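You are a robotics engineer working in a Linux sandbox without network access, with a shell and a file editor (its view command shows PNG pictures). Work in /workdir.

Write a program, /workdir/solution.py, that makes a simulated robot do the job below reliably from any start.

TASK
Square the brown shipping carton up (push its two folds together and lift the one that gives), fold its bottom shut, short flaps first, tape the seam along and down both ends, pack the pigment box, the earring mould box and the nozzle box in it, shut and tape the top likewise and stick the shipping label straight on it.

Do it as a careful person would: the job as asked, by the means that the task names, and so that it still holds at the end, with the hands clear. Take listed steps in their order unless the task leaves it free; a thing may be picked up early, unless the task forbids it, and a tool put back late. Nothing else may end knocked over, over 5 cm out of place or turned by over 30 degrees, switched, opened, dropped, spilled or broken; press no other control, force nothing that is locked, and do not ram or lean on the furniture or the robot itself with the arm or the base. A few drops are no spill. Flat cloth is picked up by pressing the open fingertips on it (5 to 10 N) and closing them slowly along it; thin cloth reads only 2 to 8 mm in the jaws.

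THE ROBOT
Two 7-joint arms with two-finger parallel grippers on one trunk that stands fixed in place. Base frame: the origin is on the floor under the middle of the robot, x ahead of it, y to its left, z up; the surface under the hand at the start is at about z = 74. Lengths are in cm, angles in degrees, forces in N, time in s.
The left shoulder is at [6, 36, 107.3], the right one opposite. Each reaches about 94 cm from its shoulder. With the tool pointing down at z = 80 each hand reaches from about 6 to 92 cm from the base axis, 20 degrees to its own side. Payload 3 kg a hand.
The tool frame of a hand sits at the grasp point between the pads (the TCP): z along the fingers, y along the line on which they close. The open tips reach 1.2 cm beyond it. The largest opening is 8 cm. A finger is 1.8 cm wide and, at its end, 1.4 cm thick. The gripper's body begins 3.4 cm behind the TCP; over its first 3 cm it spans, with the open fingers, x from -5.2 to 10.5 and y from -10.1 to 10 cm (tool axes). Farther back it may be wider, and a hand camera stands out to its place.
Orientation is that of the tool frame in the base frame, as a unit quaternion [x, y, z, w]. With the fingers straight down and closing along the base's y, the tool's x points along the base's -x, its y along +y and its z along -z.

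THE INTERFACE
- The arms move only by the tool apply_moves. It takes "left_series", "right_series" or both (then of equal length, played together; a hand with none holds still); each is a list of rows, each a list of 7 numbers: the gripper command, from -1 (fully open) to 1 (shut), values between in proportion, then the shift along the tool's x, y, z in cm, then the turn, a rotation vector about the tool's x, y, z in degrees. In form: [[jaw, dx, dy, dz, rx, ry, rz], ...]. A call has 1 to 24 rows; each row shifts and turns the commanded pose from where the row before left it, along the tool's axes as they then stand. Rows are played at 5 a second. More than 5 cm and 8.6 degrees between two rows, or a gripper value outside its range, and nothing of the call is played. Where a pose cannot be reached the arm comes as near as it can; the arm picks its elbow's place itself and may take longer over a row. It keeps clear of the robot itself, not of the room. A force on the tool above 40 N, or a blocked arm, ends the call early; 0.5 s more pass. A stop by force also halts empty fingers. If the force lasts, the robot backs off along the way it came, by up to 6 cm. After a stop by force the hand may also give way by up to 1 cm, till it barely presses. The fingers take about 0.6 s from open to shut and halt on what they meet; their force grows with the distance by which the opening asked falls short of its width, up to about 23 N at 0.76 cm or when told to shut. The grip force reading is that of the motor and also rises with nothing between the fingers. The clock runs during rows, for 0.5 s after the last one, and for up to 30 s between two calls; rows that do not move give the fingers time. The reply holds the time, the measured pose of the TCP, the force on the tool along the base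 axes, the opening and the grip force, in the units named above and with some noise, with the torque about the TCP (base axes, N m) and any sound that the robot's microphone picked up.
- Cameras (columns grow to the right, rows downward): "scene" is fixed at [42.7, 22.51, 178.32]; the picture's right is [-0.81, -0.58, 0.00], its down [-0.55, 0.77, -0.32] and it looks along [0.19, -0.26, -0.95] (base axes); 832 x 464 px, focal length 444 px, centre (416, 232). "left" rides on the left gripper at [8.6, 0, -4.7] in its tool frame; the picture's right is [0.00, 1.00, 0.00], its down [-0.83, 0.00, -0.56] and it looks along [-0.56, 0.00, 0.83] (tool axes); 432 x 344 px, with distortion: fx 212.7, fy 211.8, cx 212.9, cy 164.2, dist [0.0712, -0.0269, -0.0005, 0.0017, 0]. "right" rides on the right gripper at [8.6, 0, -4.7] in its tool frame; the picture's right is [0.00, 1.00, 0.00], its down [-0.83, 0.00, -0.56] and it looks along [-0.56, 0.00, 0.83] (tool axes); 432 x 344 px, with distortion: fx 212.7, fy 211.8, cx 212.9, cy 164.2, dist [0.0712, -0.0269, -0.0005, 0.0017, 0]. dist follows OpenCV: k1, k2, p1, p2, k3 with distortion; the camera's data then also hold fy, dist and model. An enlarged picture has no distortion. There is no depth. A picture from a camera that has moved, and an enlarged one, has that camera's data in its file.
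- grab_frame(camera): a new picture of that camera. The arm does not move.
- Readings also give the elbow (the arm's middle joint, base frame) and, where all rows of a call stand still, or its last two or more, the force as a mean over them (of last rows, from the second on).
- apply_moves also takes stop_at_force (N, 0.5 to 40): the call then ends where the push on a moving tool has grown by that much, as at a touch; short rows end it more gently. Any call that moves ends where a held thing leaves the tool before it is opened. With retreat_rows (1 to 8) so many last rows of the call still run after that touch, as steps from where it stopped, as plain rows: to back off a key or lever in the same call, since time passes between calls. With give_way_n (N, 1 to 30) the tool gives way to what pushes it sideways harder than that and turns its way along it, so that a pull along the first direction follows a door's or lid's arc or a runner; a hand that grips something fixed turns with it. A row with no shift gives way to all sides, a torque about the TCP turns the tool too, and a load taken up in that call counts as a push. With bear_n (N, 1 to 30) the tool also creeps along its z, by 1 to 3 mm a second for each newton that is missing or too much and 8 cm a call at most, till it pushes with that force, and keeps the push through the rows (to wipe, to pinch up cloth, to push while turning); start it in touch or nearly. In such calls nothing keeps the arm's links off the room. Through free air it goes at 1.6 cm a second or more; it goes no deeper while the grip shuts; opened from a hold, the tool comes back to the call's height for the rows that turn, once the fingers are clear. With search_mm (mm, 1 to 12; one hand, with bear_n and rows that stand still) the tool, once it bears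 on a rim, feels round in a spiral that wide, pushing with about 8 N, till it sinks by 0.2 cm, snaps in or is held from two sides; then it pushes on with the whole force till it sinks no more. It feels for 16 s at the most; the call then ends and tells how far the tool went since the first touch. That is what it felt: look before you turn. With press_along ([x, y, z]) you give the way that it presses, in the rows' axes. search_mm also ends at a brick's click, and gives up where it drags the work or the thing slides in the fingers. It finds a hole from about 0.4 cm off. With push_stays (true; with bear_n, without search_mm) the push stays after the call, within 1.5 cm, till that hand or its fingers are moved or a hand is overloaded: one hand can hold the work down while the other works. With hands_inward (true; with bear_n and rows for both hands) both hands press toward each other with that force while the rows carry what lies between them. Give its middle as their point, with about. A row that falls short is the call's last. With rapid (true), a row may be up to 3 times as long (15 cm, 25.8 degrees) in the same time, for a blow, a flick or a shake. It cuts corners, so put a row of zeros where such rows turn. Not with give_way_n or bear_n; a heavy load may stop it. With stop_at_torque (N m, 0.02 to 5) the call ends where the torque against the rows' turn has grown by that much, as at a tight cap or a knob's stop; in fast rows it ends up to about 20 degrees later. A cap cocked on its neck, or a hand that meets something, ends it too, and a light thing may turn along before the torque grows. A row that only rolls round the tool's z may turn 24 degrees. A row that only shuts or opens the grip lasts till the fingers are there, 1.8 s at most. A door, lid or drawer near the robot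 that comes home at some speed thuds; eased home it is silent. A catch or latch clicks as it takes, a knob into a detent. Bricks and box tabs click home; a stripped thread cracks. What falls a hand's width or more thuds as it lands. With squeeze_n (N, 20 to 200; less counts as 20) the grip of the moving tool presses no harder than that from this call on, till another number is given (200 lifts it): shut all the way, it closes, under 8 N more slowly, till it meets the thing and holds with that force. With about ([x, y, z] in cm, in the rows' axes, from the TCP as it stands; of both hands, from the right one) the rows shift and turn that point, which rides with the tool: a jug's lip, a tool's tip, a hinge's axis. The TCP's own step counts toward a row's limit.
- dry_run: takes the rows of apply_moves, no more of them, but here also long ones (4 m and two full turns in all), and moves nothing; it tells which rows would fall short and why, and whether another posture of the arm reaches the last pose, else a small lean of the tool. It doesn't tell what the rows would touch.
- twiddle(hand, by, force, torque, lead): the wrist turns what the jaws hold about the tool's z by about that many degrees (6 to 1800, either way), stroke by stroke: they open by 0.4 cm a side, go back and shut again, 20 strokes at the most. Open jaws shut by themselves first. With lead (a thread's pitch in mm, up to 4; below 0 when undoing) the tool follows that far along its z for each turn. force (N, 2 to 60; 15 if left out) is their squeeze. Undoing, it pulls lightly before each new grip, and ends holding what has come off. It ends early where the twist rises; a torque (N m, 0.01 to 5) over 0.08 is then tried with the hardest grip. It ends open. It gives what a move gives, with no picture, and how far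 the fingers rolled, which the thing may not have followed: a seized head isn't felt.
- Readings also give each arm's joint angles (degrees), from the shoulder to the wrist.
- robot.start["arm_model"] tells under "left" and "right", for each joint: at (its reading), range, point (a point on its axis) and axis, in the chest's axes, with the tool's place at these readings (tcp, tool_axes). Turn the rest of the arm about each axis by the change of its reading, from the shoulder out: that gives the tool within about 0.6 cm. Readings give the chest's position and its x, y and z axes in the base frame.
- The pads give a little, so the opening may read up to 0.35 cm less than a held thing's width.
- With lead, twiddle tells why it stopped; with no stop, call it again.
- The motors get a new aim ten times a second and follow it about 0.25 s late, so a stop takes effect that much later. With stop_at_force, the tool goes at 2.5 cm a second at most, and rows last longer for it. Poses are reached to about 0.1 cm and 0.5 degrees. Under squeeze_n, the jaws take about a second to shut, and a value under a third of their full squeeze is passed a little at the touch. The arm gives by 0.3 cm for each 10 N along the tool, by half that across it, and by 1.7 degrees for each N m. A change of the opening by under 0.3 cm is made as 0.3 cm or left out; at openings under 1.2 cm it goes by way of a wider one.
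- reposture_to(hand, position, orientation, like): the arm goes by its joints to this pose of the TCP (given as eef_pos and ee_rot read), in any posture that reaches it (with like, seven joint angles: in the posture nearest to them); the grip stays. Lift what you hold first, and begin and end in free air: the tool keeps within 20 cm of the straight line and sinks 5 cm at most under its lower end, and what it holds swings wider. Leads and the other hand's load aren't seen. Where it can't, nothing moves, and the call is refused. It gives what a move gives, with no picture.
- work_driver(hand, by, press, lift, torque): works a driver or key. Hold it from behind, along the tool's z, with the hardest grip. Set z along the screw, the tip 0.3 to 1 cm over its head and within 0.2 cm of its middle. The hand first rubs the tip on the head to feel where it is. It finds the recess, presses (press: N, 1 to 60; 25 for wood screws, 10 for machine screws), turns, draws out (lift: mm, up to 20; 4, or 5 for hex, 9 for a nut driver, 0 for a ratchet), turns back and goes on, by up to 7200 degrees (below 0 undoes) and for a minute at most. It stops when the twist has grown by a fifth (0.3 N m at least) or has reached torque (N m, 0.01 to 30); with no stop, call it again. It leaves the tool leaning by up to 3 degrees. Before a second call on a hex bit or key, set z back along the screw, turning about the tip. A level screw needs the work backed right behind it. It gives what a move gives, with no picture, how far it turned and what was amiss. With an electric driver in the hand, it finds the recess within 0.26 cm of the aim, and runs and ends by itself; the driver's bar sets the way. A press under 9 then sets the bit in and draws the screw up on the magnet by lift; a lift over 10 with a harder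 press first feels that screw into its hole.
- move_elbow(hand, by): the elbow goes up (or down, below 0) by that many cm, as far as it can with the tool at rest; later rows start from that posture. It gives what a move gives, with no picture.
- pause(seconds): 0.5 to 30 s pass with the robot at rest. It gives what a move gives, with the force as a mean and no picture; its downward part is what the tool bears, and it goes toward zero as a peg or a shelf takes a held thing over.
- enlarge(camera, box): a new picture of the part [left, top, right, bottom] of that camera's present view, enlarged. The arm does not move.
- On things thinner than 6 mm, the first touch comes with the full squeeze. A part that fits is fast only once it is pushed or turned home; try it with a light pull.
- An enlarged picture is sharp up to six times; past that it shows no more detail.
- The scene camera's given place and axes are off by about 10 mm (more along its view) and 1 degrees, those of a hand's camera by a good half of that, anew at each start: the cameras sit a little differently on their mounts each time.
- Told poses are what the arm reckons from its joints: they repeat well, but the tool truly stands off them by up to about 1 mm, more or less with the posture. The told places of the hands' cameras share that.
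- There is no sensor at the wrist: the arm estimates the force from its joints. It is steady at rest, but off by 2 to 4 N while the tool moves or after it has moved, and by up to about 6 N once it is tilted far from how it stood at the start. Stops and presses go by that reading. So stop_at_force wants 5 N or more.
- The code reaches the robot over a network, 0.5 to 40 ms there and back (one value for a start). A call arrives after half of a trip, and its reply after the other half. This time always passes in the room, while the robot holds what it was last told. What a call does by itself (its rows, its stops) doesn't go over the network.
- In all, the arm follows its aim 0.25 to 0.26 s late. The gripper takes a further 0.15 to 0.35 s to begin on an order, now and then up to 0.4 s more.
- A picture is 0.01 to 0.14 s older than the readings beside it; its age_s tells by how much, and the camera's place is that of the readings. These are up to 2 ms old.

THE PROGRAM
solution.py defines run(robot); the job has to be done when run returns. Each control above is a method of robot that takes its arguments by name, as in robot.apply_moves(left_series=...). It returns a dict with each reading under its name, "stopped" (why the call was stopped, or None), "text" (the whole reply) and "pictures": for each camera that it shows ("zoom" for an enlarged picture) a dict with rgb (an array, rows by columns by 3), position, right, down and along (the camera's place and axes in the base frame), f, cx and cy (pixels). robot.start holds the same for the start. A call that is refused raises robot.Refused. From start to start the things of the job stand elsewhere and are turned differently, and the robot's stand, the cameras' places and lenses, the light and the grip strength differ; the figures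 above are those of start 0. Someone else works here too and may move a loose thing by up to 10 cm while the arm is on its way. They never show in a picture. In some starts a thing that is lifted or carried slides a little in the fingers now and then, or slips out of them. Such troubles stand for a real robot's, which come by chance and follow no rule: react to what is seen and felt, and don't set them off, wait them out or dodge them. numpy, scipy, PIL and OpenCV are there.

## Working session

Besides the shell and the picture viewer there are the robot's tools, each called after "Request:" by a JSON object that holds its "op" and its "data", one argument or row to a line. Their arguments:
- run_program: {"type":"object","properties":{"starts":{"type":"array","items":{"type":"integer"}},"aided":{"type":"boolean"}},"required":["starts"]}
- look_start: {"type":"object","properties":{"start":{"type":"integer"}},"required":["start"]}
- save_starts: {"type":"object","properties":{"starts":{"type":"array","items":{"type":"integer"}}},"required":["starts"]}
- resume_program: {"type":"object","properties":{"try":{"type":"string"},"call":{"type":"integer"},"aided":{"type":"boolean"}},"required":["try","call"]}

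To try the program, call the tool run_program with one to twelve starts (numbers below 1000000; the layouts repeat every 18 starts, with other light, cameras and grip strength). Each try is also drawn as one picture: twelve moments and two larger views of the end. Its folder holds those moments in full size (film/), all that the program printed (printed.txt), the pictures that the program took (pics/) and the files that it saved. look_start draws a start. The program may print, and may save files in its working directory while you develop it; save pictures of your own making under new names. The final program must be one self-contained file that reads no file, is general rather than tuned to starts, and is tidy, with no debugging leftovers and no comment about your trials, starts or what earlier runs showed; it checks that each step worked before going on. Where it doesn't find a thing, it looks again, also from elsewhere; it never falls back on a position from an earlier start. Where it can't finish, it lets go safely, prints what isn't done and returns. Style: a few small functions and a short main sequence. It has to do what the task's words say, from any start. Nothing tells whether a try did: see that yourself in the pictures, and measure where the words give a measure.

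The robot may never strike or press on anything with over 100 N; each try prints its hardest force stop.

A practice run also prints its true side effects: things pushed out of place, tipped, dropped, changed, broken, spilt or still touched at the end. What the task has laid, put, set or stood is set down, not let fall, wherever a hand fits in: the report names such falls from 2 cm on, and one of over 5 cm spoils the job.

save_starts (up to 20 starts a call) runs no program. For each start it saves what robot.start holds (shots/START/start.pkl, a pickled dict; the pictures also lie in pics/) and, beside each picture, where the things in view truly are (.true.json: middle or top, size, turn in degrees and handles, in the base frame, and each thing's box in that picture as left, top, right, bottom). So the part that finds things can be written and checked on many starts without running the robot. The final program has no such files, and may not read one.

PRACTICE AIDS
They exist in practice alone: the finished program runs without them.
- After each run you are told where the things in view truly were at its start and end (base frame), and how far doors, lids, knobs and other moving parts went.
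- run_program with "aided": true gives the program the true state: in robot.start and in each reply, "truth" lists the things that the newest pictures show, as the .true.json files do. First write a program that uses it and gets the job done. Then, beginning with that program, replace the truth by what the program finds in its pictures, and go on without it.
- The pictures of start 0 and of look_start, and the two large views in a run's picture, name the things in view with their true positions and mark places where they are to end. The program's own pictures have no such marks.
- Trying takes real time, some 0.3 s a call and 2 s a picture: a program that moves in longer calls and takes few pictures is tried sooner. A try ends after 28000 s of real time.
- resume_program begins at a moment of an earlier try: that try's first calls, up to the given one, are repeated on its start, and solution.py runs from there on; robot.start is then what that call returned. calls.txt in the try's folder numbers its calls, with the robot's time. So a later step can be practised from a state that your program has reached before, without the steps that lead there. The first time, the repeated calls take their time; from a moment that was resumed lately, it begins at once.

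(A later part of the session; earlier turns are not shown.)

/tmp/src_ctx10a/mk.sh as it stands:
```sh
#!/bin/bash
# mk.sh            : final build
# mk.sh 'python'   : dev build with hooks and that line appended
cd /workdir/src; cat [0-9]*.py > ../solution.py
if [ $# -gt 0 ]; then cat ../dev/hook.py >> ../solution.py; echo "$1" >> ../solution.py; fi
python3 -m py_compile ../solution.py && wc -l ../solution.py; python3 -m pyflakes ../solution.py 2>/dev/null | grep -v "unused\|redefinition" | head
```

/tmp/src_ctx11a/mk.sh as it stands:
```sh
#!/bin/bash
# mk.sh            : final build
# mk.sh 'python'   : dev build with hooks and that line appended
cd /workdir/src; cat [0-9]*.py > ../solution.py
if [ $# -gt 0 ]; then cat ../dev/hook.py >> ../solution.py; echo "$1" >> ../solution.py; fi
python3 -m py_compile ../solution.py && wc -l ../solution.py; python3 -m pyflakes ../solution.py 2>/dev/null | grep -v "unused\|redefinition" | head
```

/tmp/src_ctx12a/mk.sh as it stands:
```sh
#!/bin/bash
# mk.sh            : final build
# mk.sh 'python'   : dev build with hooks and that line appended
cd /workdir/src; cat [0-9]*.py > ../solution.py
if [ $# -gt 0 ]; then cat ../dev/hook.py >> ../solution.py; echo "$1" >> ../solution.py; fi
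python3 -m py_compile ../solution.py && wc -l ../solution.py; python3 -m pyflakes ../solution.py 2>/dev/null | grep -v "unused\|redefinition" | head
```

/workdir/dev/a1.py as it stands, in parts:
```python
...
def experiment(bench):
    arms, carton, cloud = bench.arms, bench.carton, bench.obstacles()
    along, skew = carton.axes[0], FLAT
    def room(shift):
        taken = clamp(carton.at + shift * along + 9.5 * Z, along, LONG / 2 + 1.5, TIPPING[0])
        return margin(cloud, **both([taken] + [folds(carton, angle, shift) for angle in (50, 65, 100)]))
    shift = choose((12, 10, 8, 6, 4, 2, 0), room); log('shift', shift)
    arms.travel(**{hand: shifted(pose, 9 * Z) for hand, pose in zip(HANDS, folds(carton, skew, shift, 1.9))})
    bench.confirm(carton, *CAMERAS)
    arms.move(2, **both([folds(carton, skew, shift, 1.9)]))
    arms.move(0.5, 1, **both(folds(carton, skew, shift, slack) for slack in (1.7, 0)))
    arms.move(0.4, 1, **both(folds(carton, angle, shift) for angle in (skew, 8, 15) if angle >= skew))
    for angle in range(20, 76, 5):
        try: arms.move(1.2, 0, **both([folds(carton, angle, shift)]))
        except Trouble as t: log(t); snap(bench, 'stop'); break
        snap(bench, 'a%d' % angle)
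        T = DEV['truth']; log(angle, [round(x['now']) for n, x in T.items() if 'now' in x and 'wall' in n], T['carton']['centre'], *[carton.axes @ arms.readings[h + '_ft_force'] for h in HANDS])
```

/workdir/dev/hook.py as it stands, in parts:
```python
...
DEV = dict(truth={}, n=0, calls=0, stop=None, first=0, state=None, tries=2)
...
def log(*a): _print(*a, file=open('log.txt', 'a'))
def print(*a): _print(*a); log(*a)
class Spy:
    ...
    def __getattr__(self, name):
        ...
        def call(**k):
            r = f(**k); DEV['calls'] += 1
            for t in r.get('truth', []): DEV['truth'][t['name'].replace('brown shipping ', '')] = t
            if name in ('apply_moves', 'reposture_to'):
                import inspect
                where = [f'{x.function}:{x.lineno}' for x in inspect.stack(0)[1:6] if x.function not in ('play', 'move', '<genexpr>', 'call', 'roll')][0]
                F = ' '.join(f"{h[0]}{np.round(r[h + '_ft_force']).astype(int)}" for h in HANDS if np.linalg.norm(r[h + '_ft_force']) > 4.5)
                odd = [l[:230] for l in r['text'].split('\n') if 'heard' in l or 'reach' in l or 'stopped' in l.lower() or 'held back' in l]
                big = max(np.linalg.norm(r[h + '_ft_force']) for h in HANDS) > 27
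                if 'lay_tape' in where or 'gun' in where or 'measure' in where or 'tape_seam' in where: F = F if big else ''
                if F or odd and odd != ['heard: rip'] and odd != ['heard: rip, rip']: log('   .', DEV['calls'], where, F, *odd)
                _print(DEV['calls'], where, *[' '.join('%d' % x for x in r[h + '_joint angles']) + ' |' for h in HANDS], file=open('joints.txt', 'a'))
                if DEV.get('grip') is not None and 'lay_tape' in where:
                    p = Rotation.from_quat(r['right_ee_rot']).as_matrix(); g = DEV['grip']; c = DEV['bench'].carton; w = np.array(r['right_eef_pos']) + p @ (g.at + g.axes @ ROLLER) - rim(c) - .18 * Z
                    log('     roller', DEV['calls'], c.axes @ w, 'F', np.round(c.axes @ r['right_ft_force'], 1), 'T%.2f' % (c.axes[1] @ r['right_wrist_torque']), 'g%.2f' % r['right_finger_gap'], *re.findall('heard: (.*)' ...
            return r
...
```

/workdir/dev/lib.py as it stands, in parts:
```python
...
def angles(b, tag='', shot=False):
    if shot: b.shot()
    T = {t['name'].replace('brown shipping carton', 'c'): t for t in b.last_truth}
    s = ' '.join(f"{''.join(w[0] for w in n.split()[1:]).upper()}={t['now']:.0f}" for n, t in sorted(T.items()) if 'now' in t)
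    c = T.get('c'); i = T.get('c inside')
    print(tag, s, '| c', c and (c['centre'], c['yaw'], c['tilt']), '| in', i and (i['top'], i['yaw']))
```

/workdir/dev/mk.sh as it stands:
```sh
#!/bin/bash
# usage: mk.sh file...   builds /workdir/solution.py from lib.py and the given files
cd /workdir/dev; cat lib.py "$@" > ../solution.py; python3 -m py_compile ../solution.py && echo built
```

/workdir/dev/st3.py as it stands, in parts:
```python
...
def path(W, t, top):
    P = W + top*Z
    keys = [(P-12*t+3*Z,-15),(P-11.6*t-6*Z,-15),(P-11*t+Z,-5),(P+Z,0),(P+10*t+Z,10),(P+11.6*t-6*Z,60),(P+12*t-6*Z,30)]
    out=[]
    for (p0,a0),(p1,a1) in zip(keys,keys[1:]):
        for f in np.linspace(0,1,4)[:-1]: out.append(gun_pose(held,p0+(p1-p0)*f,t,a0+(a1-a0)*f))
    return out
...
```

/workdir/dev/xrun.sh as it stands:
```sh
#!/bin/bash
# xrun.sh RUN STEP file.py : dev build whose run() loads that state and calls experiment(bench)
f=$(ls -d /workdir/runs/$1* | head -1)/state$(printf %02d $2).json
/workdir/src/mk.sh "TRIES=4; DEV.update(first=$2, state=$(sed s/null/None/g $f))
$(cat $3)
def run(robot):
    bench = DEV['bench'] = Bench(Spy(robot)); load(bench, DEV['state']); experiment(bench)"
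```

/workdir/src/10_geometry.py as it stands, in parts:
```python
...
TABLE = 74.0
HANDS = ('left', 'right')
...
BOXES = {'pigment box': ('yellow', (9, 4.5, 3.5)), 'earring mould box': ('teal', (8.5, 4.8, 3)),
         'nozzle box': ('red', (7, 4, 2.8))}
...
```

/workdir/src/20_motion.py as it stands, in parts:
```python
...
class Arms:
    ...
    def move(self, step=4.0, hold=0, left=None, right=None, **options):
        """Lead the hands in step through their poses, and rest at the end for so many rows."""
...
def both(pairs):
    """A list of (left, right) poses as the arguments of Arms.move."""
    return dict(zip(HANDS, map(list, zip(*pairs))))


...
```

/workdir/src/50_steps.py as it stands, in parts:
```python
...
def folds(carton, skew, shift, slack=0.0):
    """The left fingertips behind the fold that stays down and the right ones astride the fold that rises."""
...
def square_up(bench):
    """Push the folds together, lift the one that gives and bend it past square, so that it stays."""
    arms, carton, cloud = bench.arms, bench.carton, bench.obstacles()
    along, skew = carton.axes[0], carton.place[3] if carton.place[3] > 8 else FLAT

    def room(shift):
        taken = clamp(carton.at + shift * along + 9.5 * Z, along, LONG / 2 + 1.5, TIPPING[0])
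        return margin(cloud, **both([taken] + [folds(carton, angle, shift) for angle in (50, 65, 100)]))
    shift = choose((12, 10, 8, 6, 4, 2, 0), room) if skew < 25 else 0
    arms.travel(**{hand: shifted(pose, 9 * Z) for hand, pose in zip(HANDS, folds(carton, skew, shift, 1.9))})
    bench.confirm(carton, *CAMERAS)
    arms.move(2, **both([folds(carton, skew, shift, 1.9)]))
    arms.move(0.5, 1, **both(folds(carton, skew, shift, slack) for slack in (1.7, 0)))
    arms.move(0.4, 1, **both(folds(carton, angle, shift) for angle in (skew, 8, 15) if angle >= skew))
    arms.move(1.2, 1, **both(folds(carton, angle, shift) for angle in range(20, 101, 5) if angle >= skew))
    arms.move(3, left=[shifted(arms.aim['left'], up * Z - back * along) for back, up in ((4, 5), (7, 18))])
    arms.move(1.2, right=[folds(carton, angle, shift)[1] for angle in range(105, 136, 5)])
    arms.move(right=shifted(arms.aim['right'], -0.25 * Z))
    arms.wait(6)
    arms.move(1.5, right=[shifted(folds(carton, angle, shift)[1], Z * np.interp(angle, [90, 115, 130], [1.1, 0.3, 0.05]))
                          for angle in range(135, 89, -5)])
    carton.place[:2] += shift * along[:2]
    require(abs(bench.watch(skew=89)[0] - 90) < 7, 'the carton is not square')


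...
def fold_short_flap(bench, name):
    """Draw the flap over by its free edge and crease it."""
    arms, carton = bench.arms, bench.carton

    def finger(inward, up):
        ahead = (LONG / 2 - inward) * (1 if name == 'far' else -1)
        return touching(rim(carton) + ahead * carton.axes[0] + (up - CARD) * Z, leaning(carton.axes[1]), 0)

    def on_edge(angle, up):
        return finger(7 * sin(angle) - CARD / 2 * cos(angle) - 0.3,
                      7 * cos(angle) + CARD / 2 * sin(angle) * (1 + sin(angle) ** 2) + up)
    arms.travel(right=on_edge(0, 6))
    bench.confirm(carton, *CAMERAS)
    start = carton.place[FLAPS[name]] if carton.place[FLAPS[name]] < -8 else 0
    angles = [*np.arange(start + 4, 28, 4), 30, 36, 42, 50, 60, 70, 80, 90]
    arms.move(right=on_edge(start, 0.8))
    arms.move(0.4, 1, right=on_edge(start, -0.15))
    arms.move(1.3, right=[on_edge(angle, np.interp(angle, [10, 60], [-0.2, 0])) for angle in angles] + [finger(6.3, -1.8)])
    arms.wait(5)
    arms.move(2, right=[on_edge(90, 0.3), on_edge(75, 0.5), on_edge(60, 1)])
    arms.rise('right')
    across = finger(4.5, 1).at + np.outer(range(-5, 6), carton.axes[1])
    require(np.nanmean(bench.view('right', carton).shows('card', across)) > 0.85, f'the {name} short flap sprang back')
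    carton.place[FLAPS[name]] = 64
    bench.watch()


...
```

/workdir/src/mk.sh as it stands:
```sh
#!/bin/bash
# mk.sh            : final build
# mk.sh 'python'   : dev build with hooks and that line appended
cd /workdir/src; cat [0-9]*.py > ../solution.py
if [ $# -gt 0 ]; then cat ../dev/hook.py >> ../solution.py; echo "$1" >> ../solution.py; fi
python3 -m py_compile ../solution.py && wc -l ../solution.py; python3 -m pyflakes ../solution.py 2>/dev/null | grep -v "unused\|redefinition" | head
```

```bash
cd /workdir; cut -c1-200 runs/118_start230/log.txt; cd runs/118_start230; python3 -c "
import cv2,numpy as np
cv2.imwrite('m.jpg',np.vstack([cv2.imread('a%d.jpg'%a) for a in (40,50,60)]))"
```

```text
shift 6
  L1 carton q0.95 [  63  -21 -108    2] err [-0.11 -0.01  0.34] BW=178
   . 41 experiment:1615 l[ 5 11  2] r[ -2 -13   1]
   . 42 experiment:1616 l[ 4 10  2] r[ -2 -12   3]
   . 43 experiment:1618 l[5 8 0] r[ -5 -10   1]
20 [14, 166, 14] [63.2, -21.2, 74.6] [-9.58  2.41  0.1 ] [10.92 -1.67  0.9 ]
   . 47 experiment:1618 l[ 5  8 -2] r[-2 -9  3]
25 [18, 162, 18] [63.2, -21.2, 74.7] [-9.27  2.4  -1.6 ] [9.18 0.51 3.3 ]
   . 51 experiment:1618 l[ 3  4 -3] r[-2 -4  2]
30 [30, 150, 30] [62.8, -22.3, 74.2] [-4.95  1.36 -3.1 ] [ 4.77 -0.48  2.  ]
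   . 55 experiment:1618 l[ 4  7 -2] r[-1 -6  2]
35 [35, 145, 35] [62.4, -23.3, 74.2] [-7.57  1.37 -1.6 ] [5.92 0.52 1.9 ]
   . 59 experiment:1618 l[ 4  6 -2] r[ 0 -5  4]
40 [41, 139, 41] [62.1, -24.2, 74.2] [-6.55  2.43 -2.2 ] [4.51 1.65 4.1 ]
   . 63 experiment:1618 l[ 4  4 -2] r[ 0 -6  3]
45 [46, 134, 46] [61.9, -25.3, 74.2] [-5.28  2.73 -1.6 ] [5.46 1.32 3.4 ]
   . 67 experiment:1618 l[ 3  3 -2] r[ 0 -4  3]
50 [51, 129, 51] [61.5, -26.1, 74.2] [-3.99  2.3  -2.5 ] [3.62 0.84 3.1 ]
   . 71 experiment:1618 l[ 2  4 -3]
55 [56, 124, 56] [61.3, -27.0, 74.3] [-4.41  1.01 -2.9 ] [3.78 0.99 1.3 ]
   . 75 experiment:1618 l[ 2  5 -1] r[-1 -4  3]
60 [62, 118, 62] [61.3, -27.1, 74.4] [-5.31  0.51 -1.2 ] [3.8  0.26 3.2 ]
   . 79 experiment:1618 r[-1 -5  5]
65 [66, 114, 66] [61.3, -27.2, 74.2] [-3.16  0.04  2.  ] [5.09 0.15 5.  ]
   . 83 experiment:1618 l[1 5 5] r[-2 -6  3]
70 [70, 110, 70] [61.4, -27.0, 74.2] [-4.69 -0.44  4.6 ] [ 5.88 -0.02  3.1 ]
   . 87 experiment:1618 r[-4 -6 11]
75 [74, 106, 74] [61.4, -26.9, 74.2] [-2.47  2.15  1.9 ] [ 6.77 -1.83 10.9 ]
```

View /workdir/runs/118_start230/m.jpg

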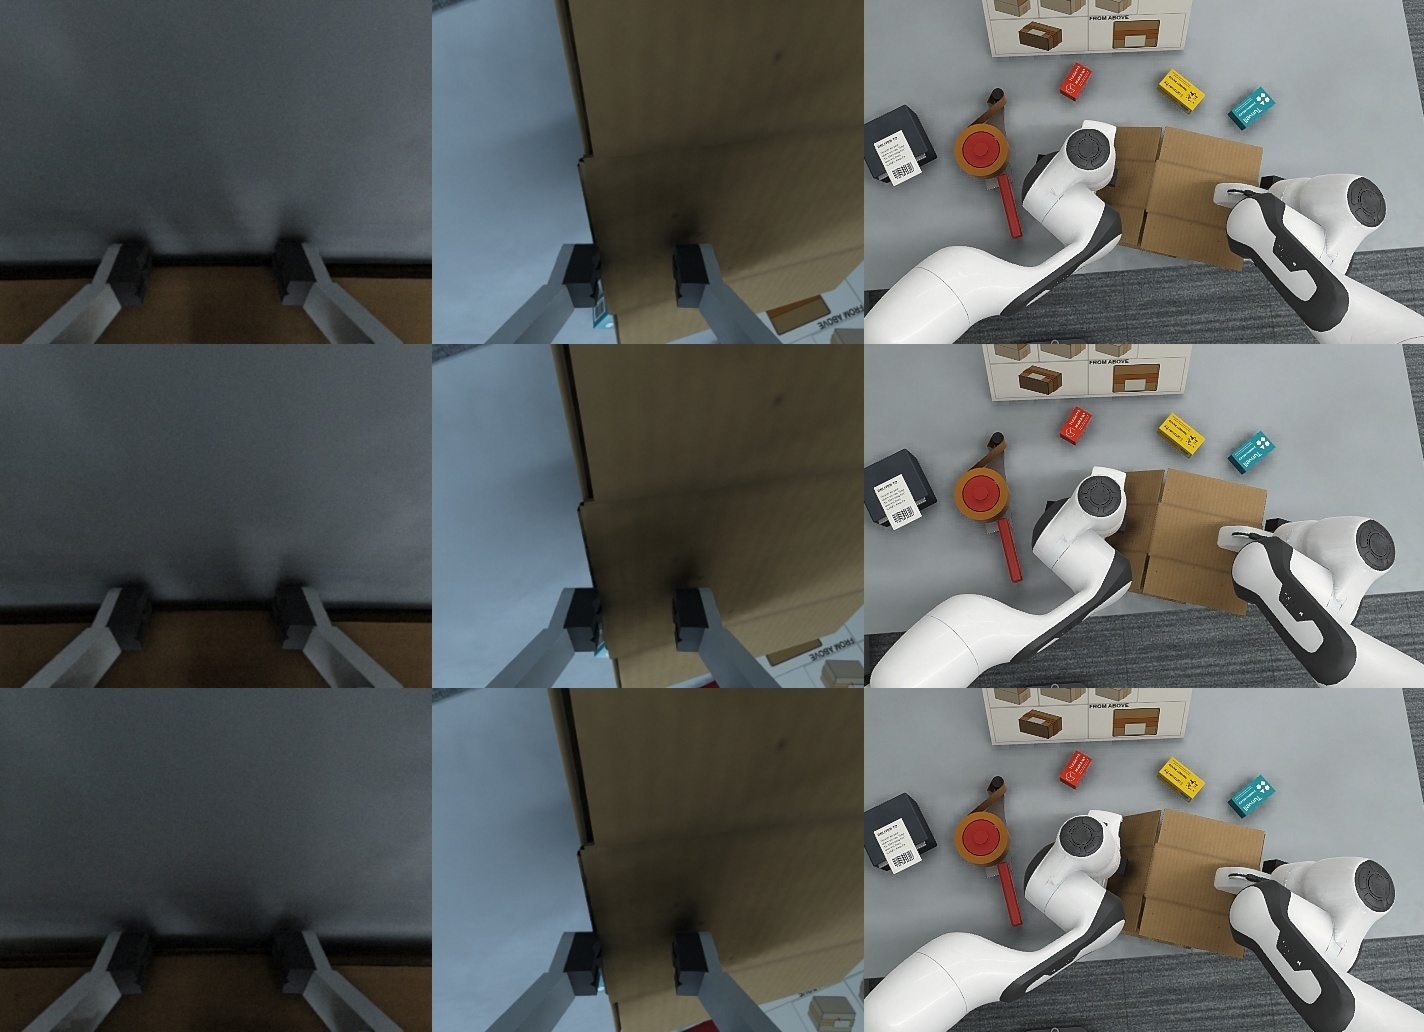

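```bash
cd /workdir; python3 - <<'EOF'
s=open('dev/a1.py').read()
s=s.replace("""    for angle in range(20, 76, 5):
        try: arms.move(1.2, 0, **both([folds(carton, angle, shift)]))""","""    for angles in (range(20, 71, 5), [75, 80], [85], [90], [95], [100]):
        angle = angles[-1]
        try: arms.move(1.2, 0, **both([folds(carton, a, shift) for a in angles]))""")
open('dev/a1.py','w').write(s)
EOF
dev/xrun.sh 117_start230 1 dev/a1.py
```

```text
1624 ../solution.py
```

Request:
{"op": "resume_program", "data": {
  "try": "117_start230",
  "call": 34,
  "aided": true
}}

```text
start 230: the program ran to its end; ended at 69 s after 32 calls; force stops 0; side effects: po carton back is still touched; po carton left is still touched; picture: runs/119_start230/film.png
truly, at the start (base frame, cm): brown shipping carton middle [63.2, -21.3, 74.2], turned -108.0 degrees; pigment box middle [82.6, -34.3, 75.7], turned 45.0 degrees; brown shipping carton inside top [58.9, -19.9, 81.3], turned -108.0 degrees; earring mould box middle [77.8, -49.0, 75.5], turned 125.0 degrees; nozzle box middle [86.5, -12.1, 75.4], turned -35.0 degrees; shipping label middle [71.4, 24.3, 81.5], turned -67.0 degrees; brown shipping carton back bottom flap middle [50.7, -32.0, 75.1], turned to 0.0 degrees (shut 90.0, open 0.0); brown shipping carton back wall middle [58.9, -34.6, 75.1], turned to 178.0 degrees (shut 90.0, open 0.0); red tape gun middle [69.0, 6.6, 76.9], turned 11.0 degrees; brown shipping carton back top flap middle [67.2, -37.3, 75.1], turned to 0.0 degrees (shut 90.0, open 0.0); brown shipping carton left bottom flap middle [56.2, -15.9, 74.8], turned to 0.0 degrees (shut 90.0, open 0.0); brown shipping carton front bottom flap middle [55.0, -18.7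, 74.2], turned to 0.0 degrees (shut 90.0, open 0.0); label feeder middle [74.7, 25.8, 77.7], turned -67.0 degrees; brown shipping carton left wall middle [64.1, -18.4, 74.8], turned to 2.0 degrees (shut 90.0, open 0.0); brown shipping carton front top flap middle [71.4, -23.9, 74.2], turned to 0.0 degrees (shut 90.0, open 0.0); brown shipping carton left top flap middle [72.0, -20.9, 74.8], turned to 0.0 degrees (shut 90.0, open 0.0)
truly, at the end (base frame, cm): brown shipping carton middle [61.5, -27.0, 74.2], turned -107.0 degrees; pigment box middle [82.6, -34.3, 75.7], turned 45.0 degrees; earring mould box middle [77.8, -49.0, 75.5], turned 125.0 degrees; nozzle box middle [86.5, -12.1, 75.4], turned -35.0 degrees; shipping label middle [71.4, 24.3, 81.5], turned -67.0 degrees; brown shipping carton left wall middle [64.9, -16.0, 81.2], turned to 100.5 degrees (shut 90.0, open 0.0); brown shipping carton back wall middle [62.2, -24.5, 88.3], turned to 79.5 degrees (shut 90.0, open 0.0); brown shipping carton right wall middle [58.8, -35.4, 81.3], turned to 100.5 degrees (shut 90.0, open 0.0); brown shipping carton left top flap middle [72.8, -18.5, 81.2], turned to 0.0 degrees (shut 90.0, open 0.0); brown shipping carton left bottom flap middle [57.0, -13.5, 81.2], turned to 0.0 degrees (shut 90.0, open 0.0); brown shipping carton back bottom flap middle [54.0, -21.9, 88.3], turned to 0.0 degrees (shut 90.0, open 0.0); brown shipping carton right bottom flap middle [50.9, -33.0, 81.3], turned to -0.0 degrees (shut 90.0, open 0.0); brown shipping carton back top flap middle [70.5, -27.1, 88.3], turned to 0.0 degrees (shut 90.0, open 0.0); brown shipping carton right top flap middle [66.7, -37.9, 81.3], turned to -0.0 degrees (shut 90.0, open 0.0); brown shipping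 carton front top flap middle [69.7, -29.5, 74.2], turned to 0.2 degrees (shut 90.0, open 0.0); brown shipping carton front bottom flap middle [53.2, -24.4, 74.2], turned to 0.1 degrees (shut 90.0, open 0.0)
truly, parts that move: brown shipping carton back bottom flap turns from 90 (shut) to 0 (open) degrees: 0 at the start, 0 to 0 on the way, 0 at the end; brown shipping carton back wall turns from 90 (shut) to 0 (open) degrees: 178 at the start, 79.5 to 178 on the way, 79.5 at the end; brown shipping carton back top flap turns from 90 (shut) to 0 (open) degrees: 0 at the start, 0 to 0 on the way, 0 at the end; brown shipping carton left bottom flap turns from 90 (shut) to 0 (open) degrees: 0 at the start, 0 to 0 on the way, 0 at the end; brown shipping carton front bottom flap turns from 90 (shut) to 0 (open) degrees: 0 at the start, 0 to 0.1 on the way, 0.1 at the end; brown shipping carton left wall turns from 90 (shut) to 0 (open) degrees: 2 at the start, 2 to 100.5 on the way, 100.5 at the end; brown shipping carton front top flap turns from 90 (shut) to 0 (open) degrees: 0 at the start, 0 to 0.2 on the way, 0.2 at the end; brown shipping carton left top flap turns from 90 (shut) to 0 (open) degrees: 0 at the start, 0 to 0 on the way, 0 at the end
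```

```bash
cd /workdir; cut -c1-200 runs/119_start230/log.txt; cat runs/119_start230/joints.txt
```

```text
shift 6
  L1 carton q0.94 [  63  -21 -108    2] err [-0.11 -0.01  0.33] BW=178
   . 41 experiment:1615 l[ 5 11  2] r[ -1 -12   1]
   . 42 experiment:1616 l[ 6 12  2] r[ -2 -15   3]
   . 43 experiment:1619 l[1 4 1] r[-2 -6  5]
70 [69, 69, 111] [61.4, -26.9, 74.2] [-4.59 -0.1   1.3 ] [ 6.01 -0.08  5.2 ]
   . 47 experiment:1619 l[3 3 4] r[-5 -7 15]
80 [79, 79, 101] [61.5, -26.9, 74.2] [-4.15  2.14  3.7 ] [ 8.56 -2.83 14.6 ]
   . 51 experiment:1619 l[2 5 3] r[-4 -6 16]
85 [85, 85, 95] [61.5, -26.9, 74.2] [-5.4  0.8  2.6] [ 7.25 -1.99 15.9 ]
   . 55 experiment:1619 l[4 5 2] r[-4 -4 14]
90 [90, 90, 90] [61.5, -26.9, 74.2] [-5.54  1.91  1.6 ] [ 5.38 -2.38 14.2 ]
   . 59 experiment:1619 l[2 6 1] r[-2 -2 15]
95 [95, 95, 85] [61.5, -26.9, 74.2] [-6.03  0.49  0.9 ] [ 2.7  -1.24 15.3 ]
   . 63 experiment:1619 l[3 4 0] r[-2 -3 12]
100 [100, 100, 80] [61.5, -27.0, 74.2] [-4.72  1.64  0.  ] [ 3.65 -1.25 12.2 ]
35 travel:286 19 56 23 70 -17 55 -64 | -20 14 9 136 26 29 -17 |
36 travel:286 19 56 23 70 -17 55 -64 | -20 14 9 136 26 29 -17 |
40 experiment:1614 21 65 21 66 -18 49 -64 | -23 29 12 133 28 18 -22 |
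41 experiment:1615 23 67 21 63 -18 50 -64 | -21 29 12 133 28 17 -19 |
42 experiment:1616 23 66 21 63 -18 50 -64 | -20 24 11 134 27 21 -17 |
43 experiment:1619 23 70 25 59 -14 49 -65 | -13 10 8 135 9 32 4 |
47 experiment:1619 22 69 26 62 -14 48 -66 | -7 11 6 133 -1 35 17 |
51 experiment:1619 21 68 26 63 -14 47 -67 | -7 11 6 132 -1 35 18 |
55 experiment:1619 20 68 26 64 -14 47 -67 | -6 11 7 132 -2 35 20 |
59 experiment:1619 20 67 26 65 -14 46 -67 | -5 12 7 131 -2 36 21 |
63 experiment:1619 19 67 26 66 -14 46 -68 | -4 13 7 130 -2 36 23 |
```

```bash
cd /workdir; awk '/== 7/,/== 9/' runs/117_start254/log.txt | cut -c1-170
```

```text
== 7 fold the long bottom flaps call 143 t 226
  L20 carton q0.87 [ 58 -16  19  88 -53  71 -53  64] err [-0.15 -0.    0.77] BBF=-53 FBF=-53 LBF=65 RBF=64
   . 150 fold_long_flaps:988 l[-1  1  6]
   . 151 push:978 l[-4  4  5] r[ 2 -4  7]
   . 152 push:979 l[-3  4  5] r[ 2 -4 12]
   . 153 fold_long_flaps:990 r[ 1 -2 12]
   . 154 push:978 l[-5  6  6] r[ 2 -6 13]
   . 155 push:979 l[-4  2  8] r[ 3 -4 11]
  L21 carton q0.88 [ 58 -16  19  88  52  73  50  79] err [-0.05  0.04  0.52] BBF=51 FBF=50
== 8 tape the bottom call 164 t 264
  L22 carton q0.86 [ 58 -16  18  88  51  73  50  81] err [-0.16 -0.04  0.32] BBF=51 FBF=50
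  L23 carton q0.90 [ 58 -16  24  88  52  71  50  81] err [-0.17 -0.05  0.07] BBF=51 FBF=50
  L24 tape gu q1.00 [60 18 -4] err [-0.14  0.21  1.02] 
  L25 tape gu q0.94 [61 18 -4] err [-0.02  0.1   0.77] 
   . 189 rise:281 r[ 1  1 -5]
  L26 grip q0.77 roller [-17.61  -3.28   5.62] true [-17.56  -3.31   5.74]
     roller 198 [14.03  0.05  7.87] F [ 2.   1.2 -0.9] T0.08 g2.21
  L27 carton q0.86 [ 58 -16  24  88  51  74  48  81] err [-0.12 -0.2   0.12] BBF=51 FBF=50
     roller 201 [13.44  0.02 -3.86] F [3.  1.6 0.4] T0.22 g2.21
     roller 202 [13.46  0.   -3.83] F [ 3.3  1.4 -0.6] T0.17 g2.21
     roller 203 [13.43  0.   -3.81] F [ 3.5  1.7 -0.4] T0.13 g2.21
  L28 carton q0.89 [ 58 -16  23  89  85  90  88  90] err [-0.25 -0.11 -0.58] 
     roller 206 [11.39 -0.01 -3.72] F [ 6.9  1.6 -0.4] T-0.49 g2.22
     roller 207 [11.29 -0.08 -0.89] F [ 6.5  1.6 -1.4] T-0.37 g2.22
Trying to tape the bottom: the tape did not take
  L29 carton q0.80 [ 58 -16  23  88  52  90  59  90] err [-0.08  0.01  0.16] BBF=51 FBF=51
  L30 tape gu q0.99 [61 18 -4] err [-0.19  0.21  0.12] 
  L31 tape gu q0.94 [61 18 -4] err [-0.04  0.09 -0.16] 
  L32 grip q0.79 roller [-17.52  -3.28   5.62] true [-17.47  -3.3    5.67]
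     roller 245 [14.04  0.1   7.93] F [ 3.2  1.7 -0.6] T0.20 g2.21
  L33 carton q0.88 [ 58 -16  23  88  52  90  50  90] err [-0.02 -0.2   0.49] BBF=51 FBF=51
     roller 248 [13.58 -0.08 -3.83] F [ 3.9  1.4 -0.9] T0.27 g2.21
     roller 249 [13.45 -0.01 -3.73] F [ 3.   1.2 -1. ] T0.24 g2.21
     roller 250 [13.45 -0.01 -3.73] F [ 2.9  0.7 -1.3] T0.16 g2.21
  L34 carton q0.92 [ 58 -16  20  89  86  90  88  90] err [-0.17 -0.04 -0.65] 
     roller 253 [11.16  0.03 -3.71] F [ 7.7  1.7 -0.7] T-0.53 g2.23 rip
     roller 254 [11.08 -0.06 -0.91] F [ 7.2  1.  -2.3] T-0.49 g2.26 rip
     roller 255 [6.05 0.13 1.24] F [5.3 2.1 9.6] T0.01 g2.21 rip, rip
     roller 256 [6.05 0.13 1.24] F [5.3 2.5 9.8] T0.09 g2.21
     roller 257 [5.97 0.11 1.23] F [4.1 2.4 9.7] T0.21 g2.21
     roller 258 [5.95 0.07 1.23] F [4.  0.8 9.5] T0.21 g2.21
   . 259 lay_tape:1184  heard: rip, rip, rip
     roller 259 [-10.06   0.08   1.  ] F [1.8 2.2 2.7] T0.70 g2.22 rip, rip, rip
     roller 260 [-10.06   0.09   1.15] F [-2.6  1.7  6.3] T0.47 g2.26
     roller 261 [-12.52  -0.03  -1.24] F [ 3.3  1.7 -0.1] T0.48 g2.26
     roller 262 [-11.14  -0.01  -1.32] F [2.9 2.1 0.3] T0.35 g2.26
     roller 263 [-10.89  -0.01  -1.29] F [ 3.   2.4 -0.1] T0.44 g2.26
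     roller 264 [-10.85   0.04  -1.41] F [0.2 1.7 0.6] T0.69 g2.26
     roller 265 [-10.66   0.03  -1.47] F [-0.2  2.   1.3] T0.80 g2.29 rip
     roller 266 [-10.41   0.07  -1.41] F [-0.7  1.5  1.5] T0.74 g2.33
     roller 267 [-10.32   0.01  -2.83] F [ 2.   2.3 -0.5] T0.66 g2.34
     roller 268 [-10.28   0.04  -4.46] F [ 0.9  2.3 -0.1] T0.63 g2.35
     roller 269 [-10.2    0.09  -4.4 ] F [ 1.5  1.7 -1.8] T0.56 g2.35
     roller 270 [-10.13   0.1   -4.32] F [ 3.3  2.4 -1.1] T0.59 g2.35
   . 271 lay_tape:1196  heard: snap
     roller 271 [-10.27   0.08  -4.4 ] F [ 1.5  1.2 -0.9] T0.64 g2.35 snap
     roller 272 [-16.08   0.07   0.28] F [3.4 1.  0.5] T0.36 g2.21
  L35 carton q0.90 [ 58 -16  21  88  82  89  86  90] err [-0.08  0.02  0.15] 
== 9 put the tape gun back call 288 t 476
```

```bash
cd /workdir; grep -h "^Trying" runs/10[4-9]*/log.txt runs/11[0-7]*/log.txt | sed 's/stopped in row [0-9]*//; s/at [0-9]* N.*//' | cut -c1-140 | sort | uniq -c | sort -rn; echo; for f in runs/11[27]*/log.txt; do echo $f $(grep -A1 -E "^  L[0-9]+ carton" $f | grep -E "roller [0-9]+ \[ ?1[01]\." | awk '{$1="";$2="";print}' | sed 's/g2.*[0-9] //' | tr '\n' '|'); done
```

```text
     15 Trying to find the things: the label feeder is not to be seen
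      5 Trying to tape the top: a move was stopped:  (right hand): the held thing left the tool; the commanded pose is now the measured one
      5 Trying to put the tape gun back: a move was stopped:  (right hand): the force on the tool passed its limit 
      5 Trying to find the things: the views of the flat carton disagree
      4 Trying to stick the label on: a hand could not get where it had to
      4 Trying to put back: the tape gun is not to be seen
      4 Trying to put back: a hand could not get where it had to
      3 Trying to put the tape gun back: the tape gun is not to be seen
      3 Trying to pack the nozzle box: a move was stopped:  (right hand): the held thing left the tool; the commanded pose is now the measured one
      3 Trying to pack the earring mould box: a move was stopped:  (right hand): the held thing left the tool; the commanded pose is now the measure
      2 Trying to tape the bottom: a move was stopped:  (right hand): the held thing left the tool; the commanded pose is now the measured one
      2 Trying to pack the nozzle box: a move was stopped:  (left hand): the held thing left the tool; the commanded pose is now the measured one
      2 Trying to fold the long top flaps: a move was stopped:  (right hand): the force on the tool passed its limit 
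      1 Trying to tape the top: the roller is caught on the rim
      1 Trying to tape the bottom: the tape did not take
      1 Trying to square the carton up: a move was stopped:  (right hand): the force on the tool passed its limit 
      1 Trying to pack the pigment box: the pigment box is not in the fingers
      1 Trying to pack the nozzle box: the nozzle box was out of sight
      1 Trying to pack the nozzle box: the nozzle box is not in the fingers
      1 Trying to fold the near top flap: the near short flap sprang back

runs/112_start108/log.txt
runs/112_start109/log.txt [11.23 -0.03 -3.76] F [ 3.8 1.2 -7.5] T-1.07 rip| [11.24 0.11 -3.76] F [ 6.9 1.4 -8.3] T-0.93 rip|
runs/112_start110/log.txt [11.43 0.06 -3.75] F [ 4. 0.7 -3.7] T-0.57 rip| [11.42 0.11 -3.73] F [ 4. 0.7 -4.2] T-0.60 rip|
runs/112_start111/log.txt [11.28 -0.07 -3.72] F [ 2.4 -5.8 3.3] T-0.87 rip| [11.34 -0.13 -3.7 ] F [ 3.1 -6.4 3. ] T-0.90 rip|
runs/112_start112/log.txt [11.09 -0. -3.71] F [ 3.3 0.5 -6.9] T-0.50 rip| [11.17 0.02 -3.7 ] F [ 1. 2.4 -6.9] T-0.55 rip|
runs/112_start113/log.txt [11.42 -0.12 -3.67] F [ 7.1 0.8 -8.5] T-0.68 rip| [11.43 0.06 -3.75] F [ 6.8 2.8 -8.2] T-0.68 rip|
runs/112_start114/log.txt [11.34 -0.14 -3.72] F [ 6.3 -0.6 -1.6] T-0.66 rip| [11.18 -0.01 -3.64] F [ 7.1 -1.8 -2.1] T-0.61 rip|
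runs/112_start115/log.txt [11.31 0.12 -3.71] F [ 5.2 -0.8 -0.6] T-0.62 rip| [11.44 0.03 -3.72] F [ 4.6 -1.4 -0.7] T-0.54 rip|
runs/112_start116/log.txt [11.62 0.03 -3.73] F [ 4.3 0.7 -6.4] T-1.05 rip| [11.5 0.01 -3.69] F [ 3.5 2.2 -7. ] T-1.14 rip|
runs/117_start108/log.txt
runs/117_start117/log.txt
runs/117_start118/log.txt [11.36 -0. -3.76] F [-2.1 2.4 -4. ] T-1.11 rip| [11.3 -0.01 -3.69] F [-3. 0.9 -4. ] T-1.00 rip|
runs/117_start119/log.txt [11.39 0.02 -3.73] F [ 4.5 -1.2 -5.9] T-0.76 rip| [11.29 -0.01 -3.67] F [ 2.8 -0.2 -7.2] T-0.83 rip|
runs/117_start120/log.txt
runs/117_start221/log.txt [11.4 -0.13 -3.7 ] F [ 3. -0.1 -3. ] T-0.79 rip| [11.35 0.06 -3.63] F [ 0.9 -1.8 -4.3] T-0.76 rip|
runs/117_start230/log.txt [11.26 -0.01 -3.74] F [ 7.8 -0.3 -2. ] T-0.89 rip| [11.34 0.04 -3.73] F [ 6.1 -0.5 -1. ] T-0.87 rip|
runs/117_start253/log.txt [11.43 0.07 -3.73] F [ 4.6 1.5 -3.9] T-0.76 rip| [11.44 -0.03 -3.69] F [ 4.8 1.3 -1.1] T-0.70 rip|
runs/117_start254/log.txt [11.39 -0.01 -3.72] F [ 6.9 1.6 -0.4] T-0.49 g2.22| [11.16 0.03 -3.71] F [ 7.7 1.7 -0.7] T-0.53 rip| [11.25 0.01 -3.71] F [7.1 2.8 0.2] T-0.49 rip|
```

```bash
cd /workdir; python3 - <<'EOF'
import glob,re
for f in sorted(glob.glob('runs/11[2-7]*/log.txt')):
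    out=[];last=None
    for l in open(f):
        if l.startswith('=='):
            if last: out.append(f'{step}:{last}')
            step=l.split()[1]; last=None
        m=re.match(r'  L\d+ carton q[\d.]+ \[(.*?)\]',l)
        if m: last=m[1].split()[3]
    if len(out)>3: print(f[5:17],' '.join(out))
EOF
grep -o '"carton": \[[^]]*\]' runs/11[27]*/state{09,23}.json | cut -c6-
```

```text
112_start109 0:-3 1:91 2:90 3:89 4:88 5:88 6:88 7:90 8:90 10:90 11:90 12:90 13:90 14:90 15:90 16:90 17:90 18:90 19:90 21:90 22:90
112_start110 0:-5 1:91 2:89 3:89 4:88 5:88 6:88 7:90 8:89 10:90 11:90 12:89 13:89 14:90 15:90 16:89 17:90 18:90 19:90 22:90
112_start111 0:2 1:91 2:91 3:89 4:89 5:89 6:88 7:90 8:89 10:90 11:89 12:90 13:90 14:90 15:90 16:89 17:89 18:90 19:89 21:90 22:90
112_start112 0:5 1:91 2:89 3:89 4:88 5:88 6:88 7:90 8:89 10:90 11:90 12:90 13:90 14:90 15:90 16:90 17:90 18:90 19:90 21:90 22:90
112_start113 0:7 1:91 2:90 3:89 4:89 5:89 6:88 7:90 8:90 10:90 11:90 12:90 13:90 14:90 15:90 16:89 17:90 18:90 19:89 21:90 22:90
112_start114 0:4 1:91 2:90 3:89 4:89 5:89 6:89 7:91 8:90 10:91 11:90 12:91 13:91 14:91 15:89 16:89 17:90 18:90 19:90 22:90
112_start115 0:3 1:92 2:88 3:88 4:88 5:87 6:87 7:91 8:89 10:90 11:90 12:90 13:89 14:89 15:90 16:90 17:90 18:90 19:90 22:91
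112_start116 0:1 1:91 2:88 3:88 4:88 5:89 6:87 7:90 8:89 10:90 11:90 12:90 13:89 14:89 15:90 16:89 17:89 18:90 19:89 22:91
117_start118 0:-2 1:92 2:89 3:89 4:89 5:89 6:89 7:89 8:89 10:90 11:90 12:90 13:90 14:90 15:90 16:90 17:90 18:90 19:90 22:90
117_start119 0:-5 1:92 2:88 3:88 4:88 5:88 6:89 7:89 8:88 10:91 11:91 12:91 13:91 14:91 15:91 16:91 17:91 18:91 19:91 22:92
117_start221 0:2 1:91 2:89 3:87 4:88 5:88 6:88 7:88 8:87 10:91 11:91 12:92 13:92 14:91 15:91 16:91 17:92 18:92 19:91 21:91 22:93
117_start230 0:-1 1:90 2:90 3:88 4:89 5:88 6:89 7:89 8:88 10:90 11:90 12:90 13:90 14:90 15:90 16:90 17:90 18:90 19:90 22:91
117_start253 0:-1 1:91 2:90 3:89 4:89 5:89 6:89 7:89 8:88 10:91 11:91 12:91 13:91 14:90 15:91 16:91 17:91 18:91 19:90 21:91 22:91
117_start254 0:3 1:92 2:89 3:88 4:88 5:87 6:88 7:88 8:88 10:91 11:91 12:91 13:91 14:91 15:91 16:91 17:91 18:92 19:91 22:92
112_start109/state09.json:"carton": [44.96, -21.09, 42.01, 89.56, 89.71, 88.85, 89.08, 89.7]
112_start110/state09.json:"carton": [58.51, -16.35, 24.6, 89.47, 84.14, 88.99, 72.79, 85.55]
112_start111/state09.json:"carton": [61.66, -20.13, 16.78, 89.27, 82.36, 84.54, 82.75, 89.0]
112_start112/state09.json:"carton": [59.56, -16.75, 20.86, 89.3, 82.48, 90.94, 79.06, 90.11]
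112_start113/state09.json:"carton": [60.8, -17.46, 20.64, 89.72, 85.92, 89.59, 81.96, 89.0]
112_start114/state09.json:"carton": [63.14, -20.06, 10.08, 90.46, 88.33, 90.24, 84.87, 90.14]
112_start115/state09.json:"carton": [59.76, -16.5, 23.9, 89.46, 83.92, 83.85, 85.37, 88.59]
112_start116/state09.json:"carton": [59.78, -20.09, 19.01, 88.83, 81.29, 90.02, 83.32, 90.0]
117_start118/state09.json:"carton": [53.7, -25.8, 23.07, 88.94, 84.27, 88.98, 84.14, 88.95]
117_start119/state09.json:"carton": [58.59, -15.8, 24.0, 88.38, 82.63, 90.43, 78.05, 89.72]
117_start221/state09.json:"carton": [60.43, -16.75, 17.02, 87.22, 88.96, 89.11, 83.65, 89.0]
117_start230/state09.json:"carton": [57.98, -17.75, 22.82, 88.45, 84.39, 89.3, 73.89, 90.47]
117_start253/state09.json:"carton": [44.23, -20.94, 43.22, 87.69, 77.06, 88.86, 84.4, 88.84]
117_start254/state09.json:"carton": [57.69, -15.68, 21.15, 87.99, 82.35, 89.3, 85.53, 90.0]
112_start109/state23.json:"carton": [55.23, -15.93, 18.41, 90.23, 67.76, 74.95, 76.74, 87.9]
112_start110/state23.json:"carton": [59.39, -16.22, 21.4, 90.43, 70.45, 89.8, 85.7, 88.93]
112_start111/state23.json:"carton": [61.43, -16.28, 10.59, 90.35, 67.08, 91.26, 81.74, 89.72]
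112_start112/state23.json:"carton": [59.03, -16.73, 10.2, 89.75, 67.98, 93.26, 83.26, 88.26]
112_start113/state23.json:"carton": [60.07, -17.28, 10.03, 90.2, 66.99, 90.33, 83.28, 84.15]
112_start114/state23.json:"carton": [63.05, -19.82, 12.0, 90.32, 83.53, 90.27, 82.92, 88.65]
112_start115/state23.json:"carton": [59.15, -16.05, 21.32, 90.76, 81.65, 89.4, 87.29, 89.43]
112_start116/state23.json:"carton": [58.6, -18.23, 22.23, 90.61, 68.36, 88.24, 83.62, 88.62]
117_start118/state23.json:"carton": [59.26, -17.55, 18.11, 90.42, 84.03, 91.04, 84.67, 88.57]
117_start119/state23.json:"carton": [59.92, -15.64, 20.55, 91.89, 73.1, 89.78, 75.65, 88.83]
117_start221/state23.json:"carton": [60.33, -16.66, 8.82, 92.89, 74.53, 90.3, 78.21, 86.91]
117_start230/state23.json:"carton": [57.97, -18.04, 21.83, 90.54, 66.4, 88.56, 81.67, 89.26]
117_start253/state23.json:"carton": [54.99, -15.49, 17.95, 91.29, 71.44, 85.46, 77.23, 85.02]
117_start254/state23.json:"carton": [58.94, -16.33, 17.0, 91.98, 72.65, 91.98, 80.99, 90.19]
```

```bash
cd /workdir; python3 - <<'EOF'
import sys; sys.path.insert(0,'dev'); from ed import sub
sub('50', "for angle in range(105, 136, 5)])", "for angle in np.linspace(105, 137, 7)])")
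sub('50', """    angles = [*np.arange(start + 4, 28, 4), 30, 36, 42, 50, 60, 70, 80, 90]
""", """    angles = [*np.arange(start + 4, 28, 4), 30, 36, 42, 50, 60, 70]
""")
sub('50', """ for angle in angles] + [finger(6.3, -1.8)])
""", """ for angle in angles])
    with contextlib.suppress(Trouble):      # a box that stands high inside ends the stroke early
        arms.move(0.5, right=[on_edge(80, 0), on_edge(90, 0), finger(6.3, -1.8)], stop_at_force=13)
""")
s=open('dev/hook.py').read()
s=s.replace("""                if DEV.get('grip') is not None and 'lay_tape' in where:""","""                for t in r.get('truth', []):
                    for h in HANDS:
                        if t['name'] in BOXES and 2 < r[h + '_finger_gap'] < 6.5 and np.linalg.norm(np.array(t['centre']) - r[h + '_eef_pos']) < 9:
                            log('     roller held', DEV['calls'], where, t['name'][:7], Rotation.from_quat(r[h + '_ee_rot']).as_matrix().T @ (np.array(t['centre']) - r[h + '_eef_pos']), 'z %.1f' % (t['centre'][2] - TABLE), 'g', r[h + '_finger_gap'])
                if DEV.get('grip') is not None and 'lay_tape' in where:""")
open('dev/hook.py','w').write(s)
EOF
src/mk.sh "TRIES=5"
```

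```text
1606 ../solution.py
```

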